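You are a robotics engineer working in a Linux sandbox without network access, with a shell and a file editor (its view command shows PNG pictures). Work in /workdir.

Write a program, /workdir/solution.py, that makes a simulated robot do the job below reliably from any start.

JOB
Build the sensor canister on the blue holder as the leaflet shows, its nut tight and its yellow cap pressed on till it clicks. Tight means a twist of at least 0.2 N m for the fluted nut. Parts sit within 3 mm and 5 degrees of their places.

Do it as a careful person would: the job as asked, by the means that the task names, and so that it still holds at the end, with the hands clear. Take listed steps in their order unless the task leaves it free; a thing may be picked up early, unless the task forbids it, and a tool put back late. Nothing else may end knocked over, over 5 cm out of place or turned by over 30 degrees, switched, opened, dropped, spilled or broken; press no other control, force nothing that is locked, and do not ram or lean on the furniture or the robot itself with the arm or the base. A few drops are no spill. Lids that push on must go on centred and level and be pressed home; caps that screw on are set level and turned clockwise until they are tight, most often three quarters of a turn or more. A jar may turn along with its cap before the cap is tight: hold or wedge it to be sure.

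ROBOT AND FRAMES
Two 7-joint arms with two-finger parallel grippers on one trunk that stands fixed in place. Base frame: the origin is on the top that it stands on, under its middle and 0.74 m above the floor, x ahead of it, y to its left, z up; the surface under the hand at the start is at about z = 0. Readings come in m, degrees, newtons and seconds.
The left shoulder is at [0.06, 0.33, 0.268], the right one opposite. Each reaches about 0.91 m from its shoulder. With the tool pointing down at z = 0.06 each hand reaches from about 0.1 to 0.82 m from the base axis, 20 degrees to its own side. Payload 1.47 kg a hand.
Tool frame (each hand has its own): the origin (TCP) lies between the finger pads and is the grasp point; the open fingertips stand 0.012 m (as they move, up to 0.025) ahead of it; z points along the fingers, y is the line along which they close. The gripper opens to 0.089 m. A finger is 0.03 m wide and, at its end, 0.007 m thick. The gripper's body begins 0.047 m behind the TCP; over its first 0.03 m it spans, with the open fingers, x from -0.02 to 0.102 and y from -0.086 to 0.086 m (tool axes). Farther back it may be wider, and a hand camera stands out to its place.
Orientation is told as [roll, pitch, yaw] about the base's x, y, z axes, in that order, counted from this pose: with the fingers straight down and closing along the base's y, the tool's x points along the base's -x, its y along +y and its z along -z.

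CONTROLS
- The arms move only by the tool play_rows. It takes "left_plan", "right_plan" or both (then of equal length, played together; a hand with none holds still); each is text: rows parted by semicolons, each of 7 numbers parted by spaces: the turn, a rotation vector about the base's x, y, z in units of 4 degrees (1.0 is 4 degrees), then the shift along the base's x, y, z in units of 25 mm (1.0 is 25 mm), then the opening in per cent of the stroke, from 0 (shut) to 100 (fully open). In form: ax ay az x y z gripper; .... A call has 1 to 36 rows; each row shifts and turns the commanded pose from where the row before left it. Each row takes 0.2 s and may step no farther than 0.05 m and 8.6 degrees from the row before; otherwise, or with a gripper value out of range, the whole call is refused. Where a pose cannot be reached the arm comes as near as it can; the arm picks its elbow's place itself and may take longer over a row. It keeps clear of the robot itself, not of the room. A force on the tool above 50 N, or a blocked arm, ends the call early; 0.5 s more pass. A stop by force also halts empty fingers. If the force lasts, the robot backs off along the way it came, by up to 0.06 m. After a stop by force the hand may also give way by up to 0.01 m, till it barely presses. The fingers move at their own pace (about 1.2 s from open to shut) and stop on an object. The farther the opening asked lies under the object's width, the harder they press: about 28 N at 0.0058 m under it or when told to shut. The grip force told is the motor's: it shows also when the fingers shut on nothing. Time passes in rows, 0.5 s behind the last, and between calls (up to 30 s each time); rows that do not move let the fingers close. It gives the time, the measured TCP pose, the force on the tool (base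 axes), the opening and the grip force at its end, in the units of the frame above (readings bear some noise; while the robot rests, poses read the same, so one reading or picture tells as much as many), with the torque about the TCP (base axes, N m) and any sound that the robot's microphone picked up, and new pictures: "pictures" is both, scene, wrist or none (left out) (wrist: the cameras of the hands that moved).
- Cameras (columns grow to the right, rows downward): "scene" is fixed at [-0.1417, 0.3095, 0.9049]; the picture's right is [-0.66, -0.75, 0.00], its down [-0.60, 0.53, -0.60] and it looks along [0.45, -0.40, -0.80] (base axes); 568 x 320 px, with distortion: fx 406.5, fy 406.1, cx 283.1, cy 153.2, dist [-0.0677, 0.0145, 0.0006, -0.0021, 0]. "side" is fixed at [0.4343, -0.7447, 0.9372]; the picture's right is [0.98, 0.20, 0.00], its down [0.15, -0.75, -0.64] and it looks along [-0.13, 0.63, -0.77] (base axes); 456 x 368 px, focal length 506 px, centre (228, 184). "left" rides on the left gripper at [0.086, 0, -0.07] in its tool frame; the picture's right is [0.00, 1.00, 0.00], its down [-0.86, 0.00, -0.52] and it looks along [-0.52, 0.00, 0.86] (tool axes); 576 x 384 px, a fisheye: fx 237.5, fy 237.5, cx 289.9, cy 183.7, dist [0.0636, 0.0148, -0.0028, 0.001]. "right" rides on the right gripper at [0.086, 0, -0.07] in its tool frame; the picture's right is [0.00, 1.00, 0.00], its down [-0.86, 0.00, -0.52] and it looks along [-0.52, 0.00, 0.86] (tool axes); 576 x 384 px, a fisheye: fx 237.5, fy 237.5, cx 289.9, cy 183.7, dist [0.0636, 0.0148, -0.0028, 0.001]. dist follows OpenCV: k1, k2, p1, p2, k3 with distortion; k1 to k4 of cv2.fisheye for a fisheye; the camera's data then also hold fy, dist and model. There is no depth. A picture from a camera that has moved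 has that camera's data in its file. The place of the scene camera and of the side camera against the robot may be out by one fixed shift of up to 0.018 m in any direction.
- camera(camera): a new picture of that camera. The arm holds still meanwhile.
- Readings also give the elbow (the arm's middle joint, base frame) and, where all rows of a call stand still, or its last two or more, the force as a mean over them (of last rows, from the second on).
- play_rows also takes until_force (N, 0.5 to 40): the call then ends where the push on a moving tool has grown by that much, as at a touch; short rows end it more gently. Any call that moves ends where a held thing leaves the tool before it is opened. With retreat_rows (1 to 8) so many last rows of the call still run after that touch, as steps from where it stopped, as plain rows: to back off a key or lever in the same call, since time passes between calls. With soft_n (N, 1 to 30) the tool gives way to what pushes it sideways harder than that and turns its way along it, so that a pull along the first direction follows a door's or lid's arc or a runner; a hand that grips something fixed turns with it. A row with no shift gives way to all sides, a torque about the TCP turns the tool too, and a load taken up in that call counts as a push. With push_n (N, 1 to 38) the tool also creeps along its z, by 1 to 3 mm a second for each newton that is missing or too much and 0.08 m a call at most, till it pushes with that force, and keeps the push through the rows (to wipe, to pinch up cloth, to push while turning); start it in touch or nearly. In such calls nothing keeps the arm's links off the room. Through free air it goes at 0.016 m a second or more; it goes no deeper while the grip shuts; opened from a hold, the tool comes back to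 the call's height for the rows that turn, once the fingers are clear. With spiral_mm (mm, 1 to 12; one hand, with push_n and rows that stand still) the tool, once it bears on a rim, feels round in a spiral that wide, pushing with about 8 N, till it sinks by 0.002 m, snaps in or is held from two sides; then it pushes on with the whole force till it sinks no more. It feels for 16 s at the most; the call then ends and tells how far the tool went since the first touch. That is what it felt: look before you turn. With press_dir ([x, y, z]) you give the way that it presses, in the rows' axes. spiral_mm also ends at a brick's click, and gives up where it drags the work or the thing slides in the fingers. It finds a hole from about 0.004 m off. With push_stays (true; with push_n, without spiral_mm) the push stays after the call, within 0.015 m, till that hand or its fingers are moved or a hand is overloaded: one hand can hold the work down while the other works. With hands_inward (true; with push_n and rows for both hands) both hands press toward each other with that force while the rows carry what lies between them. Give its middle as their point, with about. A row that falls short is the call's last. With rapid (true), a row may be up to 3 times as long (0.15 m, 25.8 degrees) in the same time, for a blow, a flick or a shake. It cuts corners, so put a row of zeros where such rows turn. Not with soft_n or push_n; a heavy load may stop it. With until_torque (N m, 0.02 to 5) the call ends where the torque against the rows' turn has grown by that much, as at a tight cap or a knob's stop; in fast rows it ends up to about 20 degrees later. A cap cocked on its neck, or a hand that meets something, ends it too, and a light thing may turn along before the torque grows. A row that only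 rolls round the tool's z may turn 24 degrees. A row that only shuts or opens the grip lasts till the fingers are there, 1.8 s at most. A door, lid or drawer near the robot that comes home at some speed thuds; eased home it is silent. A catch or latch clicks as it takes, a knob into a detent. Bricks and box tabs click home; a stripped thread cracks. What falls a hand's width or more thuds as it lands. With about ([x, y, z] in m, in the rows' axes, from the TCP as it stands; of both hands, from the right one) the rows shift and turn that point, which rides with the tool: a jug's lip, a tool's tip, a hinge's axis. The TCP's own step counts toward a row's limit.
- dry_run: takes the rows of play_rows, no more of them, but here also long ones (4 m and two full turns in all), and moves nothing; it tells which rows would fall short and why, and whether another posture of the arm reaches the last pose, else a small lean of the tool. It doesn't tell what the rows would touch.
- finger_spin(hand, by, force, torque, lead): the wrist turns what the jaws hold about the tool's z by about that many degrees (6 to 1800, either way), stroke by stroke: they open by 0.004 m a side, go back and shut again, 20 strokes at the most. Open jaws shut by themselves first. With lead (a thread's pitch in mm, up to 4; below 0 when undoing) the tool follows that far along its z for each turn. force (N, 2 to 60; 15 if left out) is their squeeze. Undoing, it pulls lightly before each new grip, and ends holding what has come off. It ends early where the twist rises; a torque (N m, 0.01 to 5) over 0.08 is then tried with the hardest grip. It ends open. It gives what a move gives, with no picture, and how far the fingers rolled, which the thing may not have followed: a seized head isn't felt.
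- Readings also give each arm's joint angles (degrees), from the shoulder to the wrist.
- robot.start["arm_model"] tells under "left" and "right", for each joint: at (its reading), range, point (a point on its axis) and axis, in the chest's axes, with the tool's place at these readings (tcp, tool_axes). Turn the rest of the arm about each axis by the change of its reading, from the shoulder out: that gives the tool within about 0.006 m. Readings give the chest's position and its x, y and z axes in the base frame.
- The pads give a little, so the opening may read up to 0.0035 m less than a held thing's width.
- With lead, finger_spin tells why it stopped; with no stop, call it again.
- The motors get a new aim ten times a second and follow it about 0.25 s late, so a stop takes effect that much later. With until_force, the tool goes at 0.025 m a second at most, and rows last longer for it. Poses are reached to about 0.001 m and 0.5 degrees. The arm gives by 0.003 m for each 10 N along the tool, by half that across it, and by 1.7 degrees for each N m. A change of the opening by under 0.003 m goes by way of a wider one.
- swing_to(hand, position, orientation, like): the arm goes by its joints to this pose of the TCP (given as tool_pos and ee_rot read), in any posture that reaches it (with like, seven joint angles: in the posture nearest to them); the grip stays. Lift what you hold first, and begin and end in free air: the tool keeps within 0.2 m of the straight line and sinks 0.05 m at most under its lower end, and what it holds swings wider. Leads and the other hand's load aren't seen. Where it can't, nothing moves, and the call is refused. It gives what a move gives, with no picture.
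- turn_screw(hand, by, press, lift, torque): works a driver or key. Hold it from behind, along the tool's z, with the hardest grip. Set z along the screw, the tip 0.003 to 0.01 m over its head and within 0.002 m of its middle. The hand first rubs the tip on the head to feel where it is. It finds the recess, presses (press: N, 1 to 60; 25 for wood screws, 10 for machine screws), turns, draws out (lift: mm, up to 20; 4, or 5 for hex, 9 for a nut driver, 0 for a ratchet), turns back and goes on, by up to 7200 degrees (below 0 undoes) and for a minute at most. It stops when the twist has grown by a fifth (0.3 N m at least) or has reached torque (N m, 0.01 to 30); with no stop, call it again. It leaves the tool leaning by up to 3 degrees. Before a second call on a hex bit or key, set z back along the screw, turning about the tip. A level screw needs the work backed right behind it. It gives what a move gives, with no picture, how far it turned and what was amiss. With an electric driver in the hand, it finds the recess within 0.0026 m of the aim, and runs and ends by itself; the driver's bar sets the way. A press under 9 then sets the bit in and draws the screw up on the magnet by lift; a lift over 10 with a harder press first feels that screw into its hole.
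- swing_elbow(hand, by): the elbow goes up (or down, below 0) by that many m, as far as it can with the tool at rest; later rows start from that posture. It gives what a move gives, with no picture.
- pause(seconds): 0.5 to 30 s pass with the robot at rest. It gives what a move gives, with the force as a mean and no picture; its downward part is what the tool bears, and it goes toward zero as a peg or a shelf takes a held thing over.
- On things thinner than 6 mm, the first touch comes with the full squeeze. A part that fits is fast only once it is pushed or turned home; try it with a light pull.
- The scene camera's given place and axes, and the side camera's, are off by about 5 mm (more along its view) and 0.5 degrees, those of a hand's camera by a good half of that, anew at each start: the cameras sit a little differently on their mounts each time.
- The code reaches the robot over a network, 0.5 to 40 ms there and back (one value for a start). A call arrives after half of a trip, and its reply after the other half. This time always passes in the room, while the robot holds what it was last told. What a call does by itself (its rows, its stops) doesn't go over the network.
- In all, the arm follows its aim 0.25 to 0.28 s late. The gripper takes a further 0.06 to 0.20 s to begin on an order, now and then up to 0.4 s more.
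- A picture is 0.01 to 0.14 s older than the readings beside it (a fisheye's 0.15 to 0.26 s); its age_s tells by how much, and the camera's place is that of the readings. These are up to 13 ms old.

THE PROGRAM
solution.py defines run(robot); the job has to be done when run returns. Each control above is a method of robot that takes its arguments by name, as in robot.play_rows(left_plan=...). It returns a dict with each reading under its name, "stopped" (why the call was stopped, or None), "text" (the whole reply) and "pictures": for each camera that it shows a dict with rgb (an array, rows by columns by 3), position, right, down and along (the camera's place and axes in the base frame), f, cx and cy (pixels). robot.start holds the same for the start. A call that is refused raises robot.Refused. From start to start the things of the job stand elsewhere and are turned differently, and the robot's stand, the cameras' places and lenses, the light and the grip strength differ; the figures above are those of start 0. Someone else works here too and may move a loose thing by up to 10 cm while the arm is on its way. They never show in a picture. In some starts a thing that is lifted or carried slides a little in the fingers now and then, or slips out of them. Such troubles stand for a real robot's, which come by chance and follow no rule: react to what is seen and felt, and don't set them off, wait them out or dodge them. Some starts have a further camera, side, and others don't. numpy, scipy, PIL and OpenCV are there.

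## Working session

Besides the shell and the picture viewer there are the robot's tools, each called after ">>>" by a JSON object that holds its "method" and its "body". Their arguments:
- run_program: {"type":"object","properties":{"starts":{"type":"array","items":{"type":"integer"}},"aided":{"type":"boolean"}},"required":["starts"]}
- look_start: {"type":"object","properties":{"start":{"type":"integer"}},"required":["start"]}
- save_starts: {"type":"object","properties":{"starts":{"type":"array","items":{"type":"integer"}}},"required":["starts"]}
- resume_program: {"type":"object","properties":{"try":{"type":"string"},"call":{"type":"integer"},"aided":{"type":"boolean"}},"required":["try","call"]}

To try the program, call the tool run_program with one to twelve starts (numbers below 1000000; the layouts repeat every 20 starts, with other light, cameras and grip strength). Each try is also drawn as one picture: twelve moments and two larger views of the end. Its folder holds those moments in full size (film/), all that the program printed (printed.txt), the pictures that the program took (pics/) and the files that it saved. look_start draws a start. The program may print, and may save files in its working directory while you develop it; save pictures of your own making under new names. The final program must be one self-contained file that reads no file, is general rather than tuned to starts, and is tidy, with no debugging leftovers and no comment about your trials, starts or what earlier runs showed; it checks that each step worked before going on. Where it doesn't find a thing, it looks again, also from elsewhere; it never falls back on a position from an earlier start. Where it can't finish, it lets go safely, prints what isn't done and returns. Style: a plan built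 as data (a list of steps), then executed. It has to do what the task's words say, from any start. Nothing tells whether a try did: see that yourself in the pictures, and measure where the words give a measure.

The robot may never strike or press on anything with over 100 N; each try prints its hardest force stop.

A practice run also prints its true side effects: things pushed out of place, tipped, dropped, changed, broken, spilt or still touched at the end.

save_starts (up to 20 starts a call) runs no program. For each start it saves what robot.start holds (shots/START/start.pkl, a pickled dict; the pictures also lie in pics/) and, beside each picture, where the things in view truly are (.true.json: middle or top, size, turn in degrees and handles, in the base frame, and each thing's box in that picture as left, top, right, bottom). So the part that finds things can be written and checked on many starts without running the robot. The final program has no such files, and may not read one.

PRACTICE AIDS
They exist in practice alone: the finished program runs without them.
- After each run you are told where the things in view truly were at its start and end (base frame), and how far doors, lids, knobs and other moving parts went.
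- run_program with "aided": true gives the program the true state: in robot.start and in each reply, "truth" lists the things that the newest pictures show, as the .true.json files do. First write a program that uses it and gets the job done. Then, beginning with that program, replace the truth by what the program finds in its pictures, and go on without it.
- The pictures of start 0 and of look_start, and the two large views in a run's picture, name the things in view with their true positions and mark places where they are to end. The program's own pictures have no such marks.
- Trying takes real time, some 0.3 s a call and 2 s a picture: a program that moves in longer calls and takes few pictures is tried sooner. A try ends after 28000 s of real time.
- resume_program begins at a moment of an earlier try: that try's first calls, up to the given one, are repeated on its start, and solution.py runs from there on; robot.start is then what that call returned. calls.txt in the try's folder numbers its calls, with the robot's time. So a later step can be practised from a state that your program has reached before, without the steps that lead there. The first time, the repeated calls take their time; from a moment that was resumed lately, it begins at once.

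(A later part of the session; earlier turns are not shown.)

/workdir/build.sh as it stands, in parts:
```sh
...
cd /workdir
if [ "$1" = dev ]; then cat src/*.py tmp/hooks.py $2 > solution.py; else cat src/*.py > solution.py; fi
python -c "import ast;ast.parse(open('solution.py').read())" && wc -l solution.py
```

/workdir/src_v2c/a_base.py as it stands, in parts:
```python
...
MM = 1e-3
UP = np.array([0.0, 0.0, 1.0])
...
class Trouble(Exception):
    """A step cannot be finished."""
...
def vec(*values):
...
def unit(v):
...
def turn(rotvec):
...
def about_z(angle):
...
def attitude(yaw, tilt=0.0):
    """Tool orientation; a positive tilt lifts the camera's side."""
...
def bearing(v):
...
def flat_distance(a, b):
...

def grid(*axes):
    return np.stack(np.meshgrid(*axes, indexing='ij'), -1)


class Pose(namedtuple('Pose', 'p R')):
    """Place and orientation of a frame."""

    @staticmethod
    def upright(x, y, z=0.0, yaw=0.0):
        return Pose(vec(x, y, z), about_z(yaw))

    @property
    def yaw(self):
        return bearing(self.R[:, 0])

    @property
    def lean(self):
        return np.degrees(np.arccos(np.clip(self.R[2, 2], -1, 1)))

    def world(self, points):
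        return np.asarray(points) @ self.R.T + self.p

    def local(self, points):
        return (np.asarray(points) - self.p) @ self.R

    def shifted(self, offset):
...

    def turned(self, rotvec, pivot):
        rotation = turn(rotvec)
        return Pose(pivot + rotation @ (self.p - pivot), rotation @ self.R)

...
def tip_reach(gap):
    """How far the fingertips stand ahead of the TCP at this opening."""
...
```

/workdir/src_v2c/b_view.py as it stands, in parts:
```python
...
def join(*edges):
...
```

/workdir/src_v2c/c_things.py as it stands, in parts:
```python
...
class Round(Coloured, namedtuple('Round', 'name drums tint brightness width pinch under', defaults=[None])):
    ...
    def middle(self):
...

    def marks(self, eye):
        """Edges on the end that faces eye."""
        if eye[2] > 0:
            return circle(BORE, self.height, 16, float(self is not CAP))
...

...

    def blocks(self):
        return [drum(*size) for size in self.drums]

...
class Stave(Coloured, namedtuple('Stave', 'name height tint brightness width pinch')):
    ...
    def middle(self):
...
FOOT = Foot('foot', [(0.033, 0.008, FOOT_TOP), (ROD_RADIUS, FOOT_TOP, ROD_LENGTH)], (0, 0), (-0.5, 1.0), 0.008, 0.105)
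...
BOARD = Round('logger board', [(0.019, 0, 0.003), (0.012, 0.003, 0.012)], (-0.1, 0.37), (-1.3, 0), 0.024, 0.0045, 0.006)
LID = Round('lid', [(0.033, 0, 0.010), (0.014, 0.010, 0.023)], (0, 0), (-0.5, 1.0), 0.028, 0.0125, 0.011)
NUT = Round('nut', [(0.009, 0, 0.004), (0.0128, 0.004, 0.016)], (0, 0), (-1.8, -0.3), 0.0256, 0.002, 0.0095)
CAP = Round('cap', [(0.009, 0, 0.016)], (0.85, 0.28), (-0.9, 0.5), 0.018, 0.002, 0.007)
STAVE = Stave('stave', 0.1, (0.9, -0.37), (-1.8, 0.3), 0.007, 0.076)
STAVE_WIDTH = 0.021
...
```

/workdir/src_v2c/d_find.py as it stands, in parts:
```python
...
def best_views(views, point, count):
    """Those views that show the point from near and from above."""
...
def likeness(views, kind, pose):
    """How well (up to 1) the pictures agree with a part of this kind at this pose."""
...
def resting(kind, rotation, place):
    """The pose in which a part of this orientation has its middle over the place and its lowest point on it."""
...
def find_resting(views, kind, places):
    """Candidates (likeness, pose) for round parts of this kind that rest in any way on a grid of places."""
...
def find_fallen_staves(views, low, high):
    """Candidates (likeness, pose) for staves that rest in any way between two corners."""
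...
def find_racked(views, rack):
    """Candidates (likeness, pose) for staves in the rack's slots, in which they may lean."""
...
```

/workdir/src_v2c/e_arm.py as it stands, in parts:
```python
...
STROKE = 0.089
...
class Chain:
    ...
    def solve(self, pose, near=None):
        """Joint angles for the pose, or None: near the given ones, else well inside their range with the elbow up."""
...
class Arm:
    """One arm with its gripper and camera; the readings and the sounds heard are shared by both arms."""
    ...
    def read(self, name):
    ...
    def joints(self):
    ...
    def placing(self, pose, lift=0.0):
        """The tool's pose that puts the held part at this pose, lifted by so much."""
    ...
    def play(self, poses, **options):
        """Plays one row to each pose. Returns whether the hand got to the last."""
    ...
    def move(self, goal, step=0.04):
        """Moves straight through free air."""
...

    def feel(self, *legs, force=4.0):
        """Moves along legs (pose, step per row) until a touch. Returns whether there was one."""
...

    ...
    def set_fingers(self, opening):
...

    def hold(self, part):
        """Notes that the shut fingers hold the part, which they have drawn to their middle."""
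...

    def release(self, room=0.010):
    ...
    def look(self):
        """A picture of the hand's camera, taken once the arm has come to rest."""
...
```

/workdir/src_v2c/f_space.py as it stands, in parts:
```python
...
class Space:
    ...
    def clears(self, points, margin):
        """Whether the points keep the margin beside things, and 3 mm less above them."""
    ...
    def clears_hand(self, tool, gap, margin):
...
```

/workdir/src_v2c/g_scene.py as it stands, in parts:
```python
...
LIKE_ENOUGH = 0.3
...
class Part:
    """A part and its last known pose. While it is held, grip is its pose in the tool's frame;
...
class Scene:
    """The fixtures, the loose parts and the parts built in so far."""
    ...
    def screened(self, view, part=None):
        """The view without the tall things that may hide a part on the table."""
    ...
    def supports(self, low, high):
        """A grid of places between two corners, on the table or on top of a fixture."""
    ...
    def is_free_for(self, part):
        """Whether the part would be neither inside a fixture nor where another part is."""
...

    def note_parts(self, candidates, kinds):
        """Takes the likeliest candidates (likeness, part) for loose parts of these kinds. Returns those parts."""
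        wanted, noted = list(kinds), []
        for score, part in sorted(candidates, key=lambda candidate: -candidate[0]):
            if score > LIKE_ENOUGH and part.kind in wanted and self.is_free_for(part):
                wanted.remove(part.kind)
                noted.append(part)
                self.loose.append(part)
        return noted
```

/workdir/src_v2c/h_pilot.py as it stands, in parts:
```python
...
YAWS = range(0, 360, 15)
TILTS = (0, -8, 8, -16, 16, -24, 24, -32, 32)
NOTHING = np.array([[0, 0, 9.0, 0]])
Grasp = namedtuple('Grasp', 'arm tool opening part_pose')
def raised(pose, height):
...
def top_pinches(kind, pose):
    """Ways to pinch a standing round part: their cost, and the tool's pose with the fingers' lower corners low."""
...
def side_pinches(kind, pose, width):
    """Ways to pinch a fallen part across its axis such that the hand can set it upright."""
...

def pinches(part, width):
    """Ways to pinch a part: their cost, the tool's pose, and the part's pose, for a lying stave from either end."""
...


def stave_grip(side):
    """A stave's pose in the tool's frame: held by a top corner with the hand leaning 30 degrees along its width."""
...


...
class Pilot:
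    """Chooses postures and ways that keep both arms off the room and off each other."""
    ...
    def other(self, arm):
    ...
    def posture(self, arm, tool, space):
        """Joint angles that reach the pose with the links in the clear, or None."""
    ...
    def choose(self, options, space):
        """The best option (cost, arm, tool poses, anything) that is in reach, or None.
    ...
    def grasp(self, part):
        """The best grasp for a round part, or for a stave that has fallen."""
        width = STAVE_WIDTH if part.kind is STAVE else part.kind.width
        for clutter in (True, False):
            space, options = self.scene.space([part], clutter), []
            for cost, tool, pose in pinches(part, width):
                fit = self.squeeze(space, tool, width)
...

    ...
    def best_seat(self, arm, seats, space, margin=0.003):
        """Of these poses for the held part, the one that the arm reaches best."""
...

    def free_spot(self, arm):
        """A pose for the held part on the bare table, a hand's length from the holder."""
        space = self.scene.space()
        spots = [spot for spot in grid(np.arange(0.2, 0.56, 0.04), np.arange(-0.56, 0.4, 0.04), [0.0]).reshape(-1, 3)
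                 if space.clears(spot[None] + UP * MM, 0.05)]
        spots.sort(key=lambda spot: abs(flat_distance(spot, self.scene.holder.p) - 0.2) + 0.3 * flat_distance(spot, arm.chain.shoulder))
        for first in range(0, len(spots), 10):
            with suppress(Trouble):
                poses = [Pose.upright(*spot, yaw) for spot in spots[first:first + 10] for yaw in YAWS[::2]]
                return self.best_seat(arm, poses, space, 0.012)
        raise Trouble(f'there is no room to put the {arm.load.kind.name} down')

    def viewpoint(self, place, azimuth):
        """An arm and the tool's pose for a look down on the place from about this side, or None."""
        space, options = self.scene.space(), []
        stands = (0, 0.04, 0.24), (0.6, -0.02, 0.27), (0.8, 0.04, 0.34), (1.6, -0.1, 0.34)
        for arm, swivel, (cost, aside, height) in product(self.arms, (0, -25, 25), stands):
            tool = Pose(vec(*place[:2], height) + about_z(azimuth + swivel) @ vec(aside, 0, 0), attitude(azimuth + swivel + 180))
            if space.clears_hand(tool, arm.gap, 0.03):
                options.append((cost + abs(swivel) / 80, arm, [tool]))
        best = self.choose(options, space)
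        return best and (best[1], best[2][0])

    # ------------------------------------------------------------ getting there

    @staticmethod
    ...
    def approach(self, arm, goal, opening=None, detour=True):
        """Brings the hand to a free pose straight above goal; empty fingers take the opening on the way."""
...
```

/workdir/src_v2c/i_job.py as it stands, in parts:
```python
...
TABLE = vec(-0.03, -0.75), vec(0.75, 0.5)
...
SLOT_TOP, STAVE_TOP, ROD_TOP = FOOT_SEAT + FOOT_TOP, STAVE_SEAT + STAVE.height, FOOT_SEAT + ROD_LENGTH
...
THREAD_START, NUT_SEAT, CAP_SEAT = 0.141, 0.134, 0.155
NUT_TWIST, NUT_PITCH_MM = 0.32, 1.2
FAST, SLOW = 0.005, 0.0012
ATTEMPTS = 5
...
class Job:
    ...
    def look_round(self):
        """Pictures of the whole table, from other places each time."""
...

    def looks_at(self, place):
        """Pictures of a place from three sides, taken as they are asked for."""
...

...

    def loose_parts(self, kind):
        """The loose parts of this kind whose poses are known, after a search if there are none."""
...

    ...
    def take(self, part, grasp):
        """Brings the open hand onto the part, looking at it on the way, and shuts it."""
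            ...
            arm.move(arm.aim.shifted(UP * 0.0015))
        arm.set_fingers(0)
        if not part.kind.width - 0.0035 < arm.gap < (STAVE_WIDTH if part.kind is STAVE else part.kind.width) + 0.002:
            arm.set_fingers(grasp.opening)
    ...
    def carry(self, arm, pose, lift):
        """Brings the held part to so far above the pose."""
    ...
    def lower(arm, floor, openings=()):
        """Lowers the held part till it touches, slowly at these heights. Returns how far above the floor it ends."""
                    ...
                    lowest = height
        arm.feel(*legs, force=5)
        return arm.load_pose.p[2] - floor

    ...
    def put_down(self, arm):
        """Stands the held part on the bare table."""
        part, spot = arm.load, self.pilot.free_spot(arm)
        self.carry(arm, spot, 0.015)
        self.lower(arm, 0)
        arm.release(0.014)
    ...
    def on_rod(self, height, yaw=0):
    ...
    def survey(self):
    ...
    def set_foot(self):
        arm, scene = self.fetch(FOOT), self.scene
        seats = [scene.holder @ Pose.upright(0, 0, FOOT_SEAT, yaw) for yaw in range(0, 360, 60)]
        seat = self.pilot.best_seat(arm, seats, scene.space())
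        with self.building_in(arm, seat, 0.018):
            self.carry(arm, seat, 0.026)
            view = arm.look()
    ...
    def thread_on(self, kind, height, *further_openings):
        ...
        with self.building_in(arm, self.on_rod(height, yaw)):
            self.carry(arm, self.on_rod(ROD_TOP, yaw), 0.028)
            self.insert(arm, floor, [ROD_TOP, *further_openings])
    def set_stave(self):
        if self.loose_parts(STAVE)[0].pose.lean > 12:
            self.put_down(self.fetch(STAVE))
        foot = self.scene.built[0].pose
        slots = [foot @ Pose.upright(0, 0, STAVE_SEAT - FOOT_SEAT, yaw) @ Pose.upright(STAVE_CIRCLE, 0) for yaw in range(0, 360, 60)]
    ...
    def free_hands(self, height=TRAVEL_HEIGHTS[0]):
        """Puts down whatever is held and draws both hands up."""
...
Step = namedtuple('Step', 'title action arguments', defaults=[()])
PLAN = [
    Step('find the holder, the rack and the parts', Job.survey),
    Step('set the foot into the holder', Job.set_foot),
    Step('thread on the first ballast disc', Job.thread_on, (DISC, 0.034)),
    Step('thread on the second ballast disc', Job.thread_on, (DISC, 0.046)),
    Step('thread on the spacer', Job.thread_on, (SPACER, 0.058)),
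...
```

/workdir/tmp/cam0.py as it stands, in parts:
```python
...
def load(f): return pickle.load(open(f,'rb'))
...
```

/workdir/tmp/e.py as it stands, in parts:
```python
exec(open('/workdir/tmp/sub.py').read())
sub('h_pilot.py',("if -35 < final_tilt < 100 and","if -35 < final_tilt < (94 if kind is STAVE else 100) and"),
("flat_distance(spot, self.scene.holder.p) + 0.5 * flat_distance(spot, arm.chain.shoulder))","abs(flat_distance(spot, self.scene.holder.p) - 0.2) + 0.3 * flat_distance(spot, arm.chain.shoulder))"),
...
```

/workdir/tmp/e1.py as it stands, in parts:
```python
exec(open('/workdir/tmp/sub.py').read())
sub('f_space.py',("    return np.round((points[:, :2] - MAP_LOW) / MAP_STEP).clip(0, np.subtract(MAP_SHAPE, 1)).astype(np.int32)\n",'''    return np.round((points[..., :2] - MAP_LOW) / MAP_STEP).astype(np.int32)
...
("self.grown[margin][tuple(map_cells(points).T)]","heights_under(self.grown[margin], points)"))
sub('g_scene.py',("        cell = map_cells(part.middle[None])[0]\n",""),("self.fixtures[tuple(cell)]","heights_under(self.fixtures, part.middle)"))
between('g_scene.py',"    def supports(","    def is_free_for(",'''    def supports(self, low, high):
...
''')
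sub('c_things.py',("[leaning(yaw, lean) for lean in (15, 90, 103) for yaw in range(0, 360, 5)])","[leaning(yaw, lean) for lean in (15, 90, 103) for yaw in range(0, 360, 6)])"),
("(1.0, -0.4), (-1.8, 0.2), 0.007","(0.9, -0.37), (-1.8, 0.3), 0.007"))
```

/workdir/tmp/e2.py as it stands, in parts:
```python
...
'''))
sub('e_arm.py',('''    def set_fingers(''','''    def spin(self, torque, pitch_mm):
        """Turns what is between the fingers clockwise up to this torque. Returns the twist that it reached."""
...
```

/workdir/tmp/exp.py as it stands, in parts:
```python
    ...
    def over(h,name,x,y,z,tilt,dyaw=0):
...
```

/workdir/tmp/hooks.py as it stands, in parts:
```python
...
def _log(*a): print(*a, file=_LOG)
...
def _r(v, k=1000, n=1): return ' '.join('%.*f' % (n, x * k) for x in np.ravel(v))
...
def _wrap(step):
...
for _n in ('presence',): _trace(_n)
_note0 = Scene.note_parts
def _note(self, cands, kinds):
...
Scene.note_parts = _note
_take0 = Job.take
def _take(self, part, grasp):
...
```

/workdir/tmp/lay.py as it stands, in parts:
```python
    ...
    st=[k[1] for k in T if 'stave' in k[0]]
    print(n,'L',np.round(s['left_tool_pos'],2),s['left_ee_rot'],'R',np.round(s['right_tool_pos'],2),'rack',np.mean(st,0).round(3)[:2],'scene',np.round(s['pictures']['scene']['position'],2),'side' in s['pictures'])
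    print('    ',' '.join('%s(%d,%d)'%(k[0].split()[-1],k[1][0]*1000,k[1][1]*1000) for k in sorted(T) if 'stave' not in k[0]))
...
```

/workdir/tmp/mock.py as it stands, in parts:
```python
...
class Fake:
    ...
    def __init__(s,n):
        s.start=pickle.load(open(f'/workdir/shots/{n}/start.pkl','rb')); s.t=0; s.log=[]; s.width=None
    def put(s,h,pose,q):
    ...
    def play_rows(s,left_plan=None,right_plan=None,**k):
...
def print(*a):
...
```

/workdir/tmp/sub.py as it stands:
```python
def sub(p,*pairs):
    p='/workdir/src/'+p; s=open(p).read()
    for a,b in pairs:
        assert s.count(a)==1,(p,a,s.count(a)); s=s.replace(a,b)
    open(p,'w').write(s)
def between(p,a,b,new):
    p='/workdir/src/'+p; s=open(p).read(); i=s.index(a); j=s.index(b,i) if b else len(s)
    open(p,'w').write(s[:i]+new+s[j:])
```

```bash
cd /workdir && python - <<'E'
exec(open('tmp/sub.py').read())
sub('c_things.py',('''    def marks(self, eye):
        """Edges on the end that faces eye."""''','''    def upside_down(self):
        """The part as the fingers find it when it stands on its head."""
        radius, bottom, _ = self.body
        return self._replace(drums=[(radius, 0, self.height - bottom)], width=2 * radius, pinch=self.height - self.under)

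    def marks(self, eye):
        """Edges on the end that faces eye."""'''))
sub('e_arm.py',("def feel(self, *legs, force=4.0):","def feel(self, *legs, force=5.5):"))
sub('g_scene.py',('''    def blocks(self):
        return [] if''','''    @property
    def on_its_head(self):
        return self.kind is not STAVE and self.pose.lean > 130

    def blocks(self):
        return [] if'''))
between('g_scene.py','    def note_parts(',None,'''    def note_parts(self, candidates, kinds):
        """Takes the likeliest candidates (likeness, part) for loose parts of these kinds. Returns those parts."""
        wanted, noted = list(kinds), []
        for score, part in sorted(candidates, key=lambda candidate: -candidate[0]):
            if score > LIKE_ENOUGH and part.kind in wanted and self.is_free_for(part):
                wanted.remove(part.kind)
                noted.append(part)
                self.loose.append(part)
        return noted

    def strays(self, views, kind, low, high):
        """Parts of this kind that the views show between two corners and that are not known, likeliest first."""
        views = [self.screened(view) for view in views]
        if kind is STAVE:
            found = [(score + 0.2, Part(kind, pose, racked=True)) for score, pose in find_racked(views, self.rack)
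                     if score > LIKE_ENOUGH]
            found += [(score, Part(kind, pose)) for score, pose in find_fallen_staves(views, low, high)]
        else:
            found = [(score, Part(kind, pose)) for score, pose in find_resting(views, kind, self.supports(low, high))]
        return [part for score, part in sorted(found, key=lambda candidate: -candidate[0])
                if score > LIKE_ENOUGH and self.is_free_for(part)]
''')
between('h_pilot.py','def pinches(','def stave_grip','''def other_end(kind, pose):
    return pose @ Pose(UP * kind.height, turn([180, 0, 0]))


def pinches(part):
    """The width between the fingers, and ways to pinch the part: their cost, the tool's pose, and the part's
    pose, for a lying stave counted from either end."""
    kind, pose = part.kind, part.pose
    if kind is STAVE:
        ends = [pose, other_end(kind, pose)] if pose.lean > 60 else [pose]
        return STAVE_WIDTH, [(*way, end) for end in ends for way in side_pinches(kind, end, STAVE_WIDTH)]
    if part.on_its_head:
        kind, pose = kind.upside_down(), other_end(kind, pose)
    ways = top_pinches(kind, pose) if pose.lean < 50 else side_pinches(kind, pose, kind.width)
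    return kind.width, [(*way, part.pose) for way in ways]


''')
sub('h_pilot.py',("        width = STAVE_WIDTH if part.kind is STAVE else part.kind.width\n","        width, ways = pinches(part)\n"),
("in pinches(part, width):","in ways:"))
between('h_pilot.py','    def free_spot(','    # ------------------------------------------------------------ getting there','''    def free_spot(self, arm):
        """A pose for the held part on the bare table near the holder: upright if the grip allows, else as it lay."""
        def remoteness(spot):
            return abs(flat_distance(spot, self.scene.holder.p) - 0.2) + 0.3 * flat_distance(spot, arm.chain.shoulder)

        space, part = self.scene.space(), arm.load
        spots = grid(np.arange(0.2, 0.56, 0.04), np.arange(-0.56, 0.4, 0.04), [0.0]).reshape(-1, 3)
        spots = sorted((spot for spot in spots if space.clears(spot[None] + UP * MM, 0.05)), key=remoteness)
        for rotation, first in product((np.eye(3), part.pose.R), range(0, len(spots), 10)):
            poses = [resting(part.kind, about_z(yaw) @ rotation, spot) for spot in spots[first:first + 10] for yaw in YAWS[::2]]
            with suppress(Trouble):
                return self.best_seat(arm, poses, space, 0.012)
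        raise Trouble(f'there is no room to put the {part.kind.name} down')

    def viewpoint(self, place, azimuth, height):
        """An arm and the tool's pose for a look down on the place from about this side and height, or None."""
        space, options = self.scene.space(), []
        for swivel, aside, rise in product((0, -25, 25), (0.04, -0.02, -0.1), (0, 0.05, 0.1, 0.2)):
            tool = Pose(vec(*place[:2], height + rise) + about_z(azimuth + swivel) @ vec(aside, 0, 0), attitude(azimuth + swivel + 180))
            if space.clears_hand(tool, STROKE, 0.03):
                options += [(abs(swivel) / 80 + 8 * (rise - aside), arm, [tool]) for arm in self.arms]
        best = self.choose(options, space)
        return best and (best[1], best[2][0])

''')
between('i_job.py','    def looks_at(','    def loose_parts(','''    def looks_at(self, place, azimuths=None, height=0.24):
        """Pictures of a place from several sides, by default from new ones, taken as they are asked for."""
        self.rounds += 1
        for azimuth in azimuths or vec(60, 180, 300) + 40 * self.rounds:
            arm, tool = self.pilot.viewpoint(place, azimuth, height) or (None, None)
            if arm:
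                self.pilot.reach(arm, tool, STROKE)
                yield arm.look()

    def inspect(self, part):
        """The part as it shows from close by, if it is indeed there."""
        part.lost_at, axis = part.middle, bearing(part.pose.R[:, 2])
        self.scene.loose.append(part)
        views = list(self.looks_at(part.middle, [axis, axis + 90, axis + 180], part.middle[2] + 0.08))
        self.scene.loose.remove(part)
        return next(iter(self.scene.strays(views, part.kind, *square(part.middle, 0.015 + part.kind.height / 2))), None)

    def search(self, kind):
        """Looks for a part about the place where it was lost, or else all over the table."""
        lost = next((part for part in self.scene.loose if part.kind is kind), None)
        if lost:
            views, region = list(self.looks_at(lost.lost_at)), square(lost.lost_at, 0.28)
            self.scene.loose.remove(lost)
        else:
            views, region = self.look_round(), TABLE
        for stray in self.scene.strays(views, kind, *region)[:2]:
            part = stray if stray.racked else self.inspect(stray)
            if part:
                part.tried = lost.tried if lost else []
                return self.scene.loose.append(part)

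''')
sub('a_base.py',('''def grid(*axes):''','''def square(middle, reach):
    """Two opposite corners of a square on the table."""
    return middle[:2] - reach, middle[:2] + reach


def grid(*axes):'''),
('''    def turned(self, rotvec, pivot):''','''    def backed(self, distance):
        return self.shifted(-distance * self.R[:, 2])

    def turned(self, rotvec, pivot):'''))
s=open('src/h_pilot.py').read()
s+='''
    def reach(self, arm, goal, opening=None):
        """Brings the hand to a free pose."""
        self.approach(arm, goal, opening)
        if arm.aim.p[2] > goal.p[2] + 0.01:
            arm.move(goal)
'''
open('src/h_pilot.py','w').write(s)
between('i_job.py','        arm.set_fingers(0)\n        if not part.kind.width','    @staticmethod\n    def lower(','''        if not arm.shut_on(part):
            part.lost_at = part.middle
            raise Trouble(f'the fingers missed the {part.kind.name}')
        arm.hold(part)
        return arm

    def turn_over(self, giver):
        """Passes a part that is held by its underside to the other hand, which takes it crosswise by its top."""
        part, kind, taker = giver.load, giver.load.kind, self.pilot.other(giver)
        offer = Pose(MEETING_PLACE, attitude(bearing(giver.chain.shoulder - taker.chain.shoulder), 90))
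        height = max(kind.pinch, kind.under + 0.0015) + tip_reach(kind.width)
        hand = max((Pose(UP * height, attitude(bearing(part.grip.R[1]) + side)) for side in (0, 180)),
                   key=lambda hand: (offer @ part.grip @ hand).R[0, 0])
        self.pilot.reach(giver, offer.backed(STAND_OFF))
        self.pilot.reach(taker, (offer @ part.grip @ hand).backed(STAND_OFF), kind.width + 0.012)
        giver.move(offer)
        part.pose = giver.load_pose
        taker.move((part.pose @ hand).backed(0.03))
        passed = not taker.feel((part.pose @ hand, 0.002)) and taker.shut_on(part)
        if passed:
            giver.release()
            taker.hold(part)
        for arm in (giver, taker):
            arm.move(arm.aim.backed(STAND_OFF))
        if not passed:
            raise Trouble(f'the {taker.name} hand cannot take over the {kind.name}')
        return taker

    def fetch(self, kind):
        """Picks up a part of this kind. Returns the arm that holds it."""
        part = self.loose_parts(kind)[0]
        try:
            grasp = self.pilot.grasp(part)
        except Trouble:
            part.lost_at = part.middle
            raise
        arm = self.take(part, grasp)
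        return self.turn_over(arm) if part.on_its_head else arm

    def stand_up(self, kind):
        """Stands the next part of this kind on the table if it has fallen over."""
        if self.loose_parts(kind)[0].pose.lean > 12:
            self.put_down(self.fetch(kind))

''')
sub('e_arm.py',('''    def hold(self, part):''','''    def shut_on(self, part):
        """Shuts the fingers, and opens them again unless they stop at the part's width. Returns whether they did."""
        opening = self.opening
        self.set_fingers(0)
        if part.kind.width - 0.0035 < self.gap < opening - 0.005:
            return True
        self.set_fingers(opening)
        return False

    def hold(self, part):'''))
sub('i_job.py',("        arm.feel(*legs, force=5)\n","        arm.feel(*legs)\n"),
('''        """Stands the held part on the bare table."""''','''        """Puts the held part on the bare table."""'''),
('''        self.carry(arm, spot, 0.015)
        self.lower(arm, 0)''','''        self.pilot.reach(arm, arm.placing(spot, 0.015))
        self.lower(arm, spot.p[2])'''),
("self.carry(arm, seat, 0.026)","self.pilot.reach(arm, arm.placing(seat, 0.026))"),
("self.carry(arm, self.on_rod(ROD_TOP, yaw), 0.028)","self.pilot.reach(arm, arm.placing(self.on_rod(ROD_TOP, yaw), 0.028))"),
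("        arm, scene = self.fetch(FOOT), self.scene\n","        self.stand_up(FOOT)\n        arm, scene = self.fetch(FOOT), self.scene\n"),
('''        if self.loose_parts(STAVE)[0].pose.lean > 12:
            self.put_down(self.fetch(STAVE))
''','''        self.stand_up(STAVE)
'''),
("FAST, SLOW =","MEETING_PLACE, STAND_OFF = vec(0.45, 0, 0.38), 0.12\nFAST, SLOW ="))
E
grep -n "carry(" src/*.py; ./build.sh
cat > tmp/mock_flip.py <<'E'
def run(robot):
    job=Job(robot); survey(job); sc=job.scene
    sc.loose=[p for p in sc.loose if p.kind is not FOOT]; sc.built=[Part(FOOT,sc.holder.shifted(UP*.006))]
    get=lambda k:[p for p in sc.loose if p.kind is k][0]
    shut=Arm.shut_on
    def shut_on(a,part): robot.width=2*part.kind.radius if part.on_its_head else part.kind.width; return shut(a,part)
    Arm.shut_on=shut_on
    for k,args in ((BOARD,(0.082,)),(LID,(0.111,STAVE_TOP)),(NUT,(THREAD_START,)),(CAP,(0.156,))):
        p=get(k); p.pose=other_end(k,p.pose)
        try: job.thread_on(k,*args)
        except Trouble as t: robot.log.append(f'[{t}]'); job.free_hands()
    Arm.shut_on=shut
E
sed -i "s/+{14:'',12:\"'\",8:'!'}\[round(\(.*\))\]);/+{14:'',12:\"'\",8:'!'}.get(round(\1),'F'));/" tmp/mock.py
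M2=tmp/mock_flip.py timeout 500 python tmp/mock.py 0 1 2 3 4 5
```

```text
1924 solution.py
0 sim 199 cpu 10.7 Lboa_F ~r Rlid_F ~l ~r Lnut_ ~r Rcap_-16 ~l ~r
1 sim 204 cpu 17.1 Lboa_F ~r Rlid_+8F ~l Lnut_ ~r ~r ~l Rcap_-16 ~l
2 sim 203 cpu 21.1 Lboa_F ~r Rlid_-16F ~l ~r Rnut_-16 ~r ~l ~r Lcap_ ~r
3 sim 164 cpu 17.5 Lboa_F ~r Rlid_-8F ~l ~r [no hand can get at the nut] Rcap_-16 ~r ~l ~r
4 sim 203 cpu 7.3 Lboa_F ~r Rlid_F ~l ~r Lnut_' ~r Rcap_ ~l ~r
5 sim 133 cpu 16.2 Lboa_F [the left arm finds no way] Rlid_F ~r ~l [the left arm finds no way] Rnut_ [the left arm finds no way] Rcap_ [the left arm finds no way]
```

```bash
cd /workdir && cat > tmp/m2.py <<'E'
exec(open('tmp/mock_flip.py').read())
_ap=Pilot.approach
def ap(self,arm,goal,*a,**k):
    try: return _ap(self,arm,goal,*a,**k)
    except Trouble as t:
        f=arm.chain.solve(goal); _p(t, _sys._getframe(2).f_code.co_name,'from',arm.joints.round(),arm.aim.p,'to',goal.p,f if f is None else f.round(), 'leaf',self.scene.leaflet.p,self.scene.leaflet.yaw, self.scene.space().clears_hand(goal,0.04,0.01)); raise
Pilot.approach=ap
import sys as _sys
E
M2=tmp/m2.py timeout 500 python tmp/mock.py 5
```

```text
the left arm finds no way turn_over from [ 60.  14.   0. 137.   0.  29. -95.] [ 0.28 -0.04  0.03] to [0.45 0.12 0.38] [  -6.   -8.    0.  135.   86.   95. -126.] leaf [ 0.56 -0.07  0.  ] 45.38736154470805 False
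the left arm finds no way turn_over from [ 15. -42.   0. 140.  -0.  81.  -0.] [0.32 0.26 0.3 ] to [0.45 0.17 0.38] [-14.  -7.   0. 133.  82. 101. -37.] leaf [ 0.56 -0.07  0.  ] 45.38736154470805 False
the left arm finds no way turn_over from [ 15. -42.   0. 140.  -0.  81.  -0.] [0.32 0.26 0.3 ] to [0.45 0.17 0.38] [-15.  -7.   0. 133.  81. 102. -37.] leaf [ 0.56 -0.07  0.  ] 45.38736154470805 False
the left arm finds no way turn_over from [ 15. -42.   0. 140.  -0.  81.  -0.] [0.32 0.26 0.3 ] to [0.45 0.17 0.37] [-15.  -6.   0. 133.  81. 102. -38.] leaf [ 0.56 -0.07  0.  ] 45.38736154470805 False
5 sim 133 cpu 13.8 Lboa_F [the left arm finds no way] Rlid_F ~r ~l [the left arm finds no way] Rnut_ [the left arm finds no way] Rcap_ [the left arm finds no way]
```

```bash
cd /workdir && python - <<'E'
exec(open('tmp/sub.py').read())
sub('h_pilot.py',('''    def viewpoint(self''','''    def meeting(self, giver, facing):
        """A level pose for the giver's tool at which the other tool can face it in this relative pose."""
        space, taker = self.scene.space(), self.other(giver)
        for x, y, swivel in product((0.45, 0.39, 0.33), (0, -0.1, 0.1), (0, -20, 20)):
            offer = Pose(vec(x, y, 0.38), attitude(bearing(giver.chain.shoulder - taker.chain.shoulder) + swivel, 90))
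            if all(space.clears_hand(tool, STROKE, 0.03) and self.posture(arm, tool, space) is not None
                   for arm, end in ((giver, offer), (taker, offer @ facing)) for tool in (end, end.backed(STAND_OFF))):
                return offer
        raise Trouble('there is no room for the hands to meet')

    def viewpoint(self'''),
("NOTHING = np","STAND_OFF = 0.12\nNOTHING = np"))
sub('i_job.py',("MEETING_PLACE, STAND_OFF = vec(0.45, 0, 0.38), 0.12\n",""))
between('i_job.py',"        offer = Pose(MEETING_PLACE","        self.pilot.reach(giver",'''        height = max(kind.pinch, kind.under + 0.0015) + tip_reach(kind.width)
        camera_ahead = 90 + np.copysign(90, giver.chain.shoulder[1])
        hand = Pose(UP * height, attitude(bearing(part.grip.R[1]) + camera_ahead))
        offer = self.pilot.meeting(giver, part.grip @ hand)
''')
E
cat >> tmp/m2.py <<'E'
_m=Pilot.meeting
def m(self,g,f):
    o=_m(self,g,f); robot=g.robot; robot.log.append(f'<{o.p[:2]} {(o@f).R[:,0].round(1)}>'); return o
Pilot.meeting=m
E
M2=tmp/m2.py timeout 500 python tmp/mock.py 0 5
```

```text
0 sim 212 cpu 11.4 Lboa_F <[0.45 0.  ] [-1.  0.  0.]> ~r Rlid_F <[0.45 0.  ] [-1.  0.  0.]> ~l ~r Lnut_ <[0.45 0.  ] [-1. -0.  0.]> ~r Rcap_+16 <[0.45 0.1 ] [-1. -0. -0.]> ~l ~r
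5 sim 219 cpu 11.9 Lboa_F <[0.33 0.  ] [-1. -0.  0.]> ~r Rlid_F <[ 0.45 -0.1 ] [-0.9 -0.3  0. ]> ~l ~r Rnut_' ~r <[ 0.45 -0.1 ] [-0.9 -0.3 -0. ]> ~l ~r Rcap_-16' ~r <[ 0.39 -0.1 ] [-1. -0. -0.]> ~l ~r
```

```bash
cd /workdir && python - <<'E'
exec(open('tmp/sub.py').read())
sub('i_job.py',("camera_ahead = 90","camera_inward = 90"),("+ camera_ahead","+ camera_inward"))
import pickle
T={n:tuple(pickle.load(open(f'shots/{n}/start.pkl','rb'))['right_tool_pos']) for n in range(20)}
open('tmp/x_ids.py','w').write('\n_IDS = '+repr(T)+'\ndef _start_no(robot): return min(_IDS, key=lambda n: np.linalg.norm(np.subtract(_IDS[n], robot.start["right_tool_pos"])))\n')
print(T)
s=open('tmp/hooks.py').read()
i=s.index('_note0 = '); j=s.index('_take0 = ')
s=s[:i]+'''_strays0 = Scene.strays
def _strays(self, views, kind, low, high):
    t0 = _tm.process_time(); out = _strays0(self, views, kind, low, high); T = _JOB[0].arms[0].readings.get('truth') or []
    _log('   STRAYS', kind.name, 'reach %.0f' % (500 * (high - low).max()), 'cpu %.0f' % (_tm.process_time() - t0), len(out))
    for p in out[:2]:
        c = p.pose.world(UP * kind.height / 2); V = [self.screened(v) for v in best_views(views, c, 4)]
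        _log('   FOUND', kind.name, 'racked' * p.racked, 's %.2f' % likeness(V, kind, p.pose), _r(c), 'lean %.1f' % p.pose.lean, 'x', _r(p.pose.R[:, 0], 1, 2), 'z', _r(p.pose.R[:, 2], 1, 2), T and [(t['name'], _r(t['centre'] - c), t['tilt'], t['yaw']) for t in [min(T, key=lambda t: np.linalg.norm(c - t['centre']))]])
    return out
Scene.strays = _strays
'''+s[j:]
open('tmp/hooks.py','w').write(s)
E
cat > tmp/x_rec.py <<'E'

def _flip(job, kind):
    """dev: stands a part on its head by the reversed handover"""
    part = job.loose_parts(kind)[0]
    deep = {NUT: 0.0105, CAP: 0.0085}.get(kind.name, None) if False else {'nut': 0.0108, 'cap': 0.0085}.get(kind.name, kind.pinch)
    part.kind = kind._replace(pinch=deep)
    arm = job.take(part, job.pilot.grasp(part))
    r, b, t = kind.body
    part.kind = kind._replace(drums=[(r_, kind.height - t_, kind.height - b_) for r_, b_, t_ in kind.drums[::-1]], width=2 * r, pinch=kind.height - kind.under, under=0.0)
    part.grip = other_end(kind, part.grip)
    arm = job.turn_over(arm)
    job.put_down(arm)
    part.kind = kind; part.pose = other_end(kind, part.pose); part.lost_at = part.middle + vec(0.05, 0.03, 0); part.tried = []
_DROPS = []
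_take1 = Job.take
def _take2(self, part, grasp):
    arm = _take1(self, part, grasp)
    if part.kind.name in _DROPS and len(part.tried) == 1:
        _DROPS.remove(part.kind.name); _log('   DROP', part.kind.name)
        arm.move(raised(arm.aim, 0.22))
        d = unit((self.scene.holder.p - arm.aim.p) * (1, 1, 0)) * (0.03 if part.kind is FOOT else 0.0); g = 100 * (arm.load_width + 0.012) / STROKE
        rows = [[0, 0, 0, *(d / 0.025 * k), o] for k, o in ((.5, 0), (1, g), (1, g), (.5, g), (0, g))]
        self.robot.play_rows(**{arm.name + '_plan': ';'.join(' '.join('%.4f' % x for x in r) for r in rows)})
        arm.aim = arm.aim.shifted(3 * d); arm.play([arm.aim])
    return arm
Job.take = _take2
_run0 = run
def _S(title, action, *a): return _wrap(Step(title, action, a))
def run(robot):
    n = _start_no(robot)
    if n % 2 == 0:
        PLAN[2:] = [_S('flip board', _flip, BOARD), _S('board', Job.thread_on, BOARD, 0.034), _S('flip lid', _flip, LID), _S('lid', Job.thread_on, LID, 0.046),
                    _S('flip nut', _flip, NUT), _S('nut', Job.thread_on, NUT, THREAD_START), _S('flip cap', _flip, CAP), _S('cap', Job.thread_on, CAP, 0.156), PLAN[-1]]
    else:
        _DROPS[:] = ['foot', 'stave', 'stave', 'cap']
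        PLAN[2:] = PLAN[7:13] + [_S('cap', Job.thread_on, CAP, 0.156), PLAN[-1]]
    _run0(robot)
E
cat tmp/x_ids.py tmp/x_rec.py > tmp/x.py; ./build.sh dev tmp/x.py
```

```text
{0: (0.2723, -0.6698, 0.2534), 1: (0.4483, -0.3314, 0.283), 2: (0.357, -0.532, 0.342), 3: (0.441, -0.4647, 0.2567), 4: (0.4163, -0.2026, 0.3011), 5: (0.4474, -0.4841, 0.3234), 6: (0.434, -0.1603, 0.3021), 7: (0.4122, -0.4753, 0.3427), 8: (0.3848, -0.3888, 0.2883), 9: (0.467, -0.4584, 0.292), 10: (0.3743, -0.2716, 0.3009), 11: (0.4041, -0.4973, 0.3192), 12: (0.4565, -0.4432, 0.3307), 13: (0.3189, -0.4948, 0.2556), 14: (0.4205, -0.362, 0.301), 15: (0.4524, -0.4538, 0.28), 16: (0.4031, -0.4964, 0.2559), 17: (0.423, -0.2706, 0.3053), 18: (0.4047, -0.4049, 0.3073), 19: (0.3907, -0.459, 0.3375)}
2058 solution.py
```

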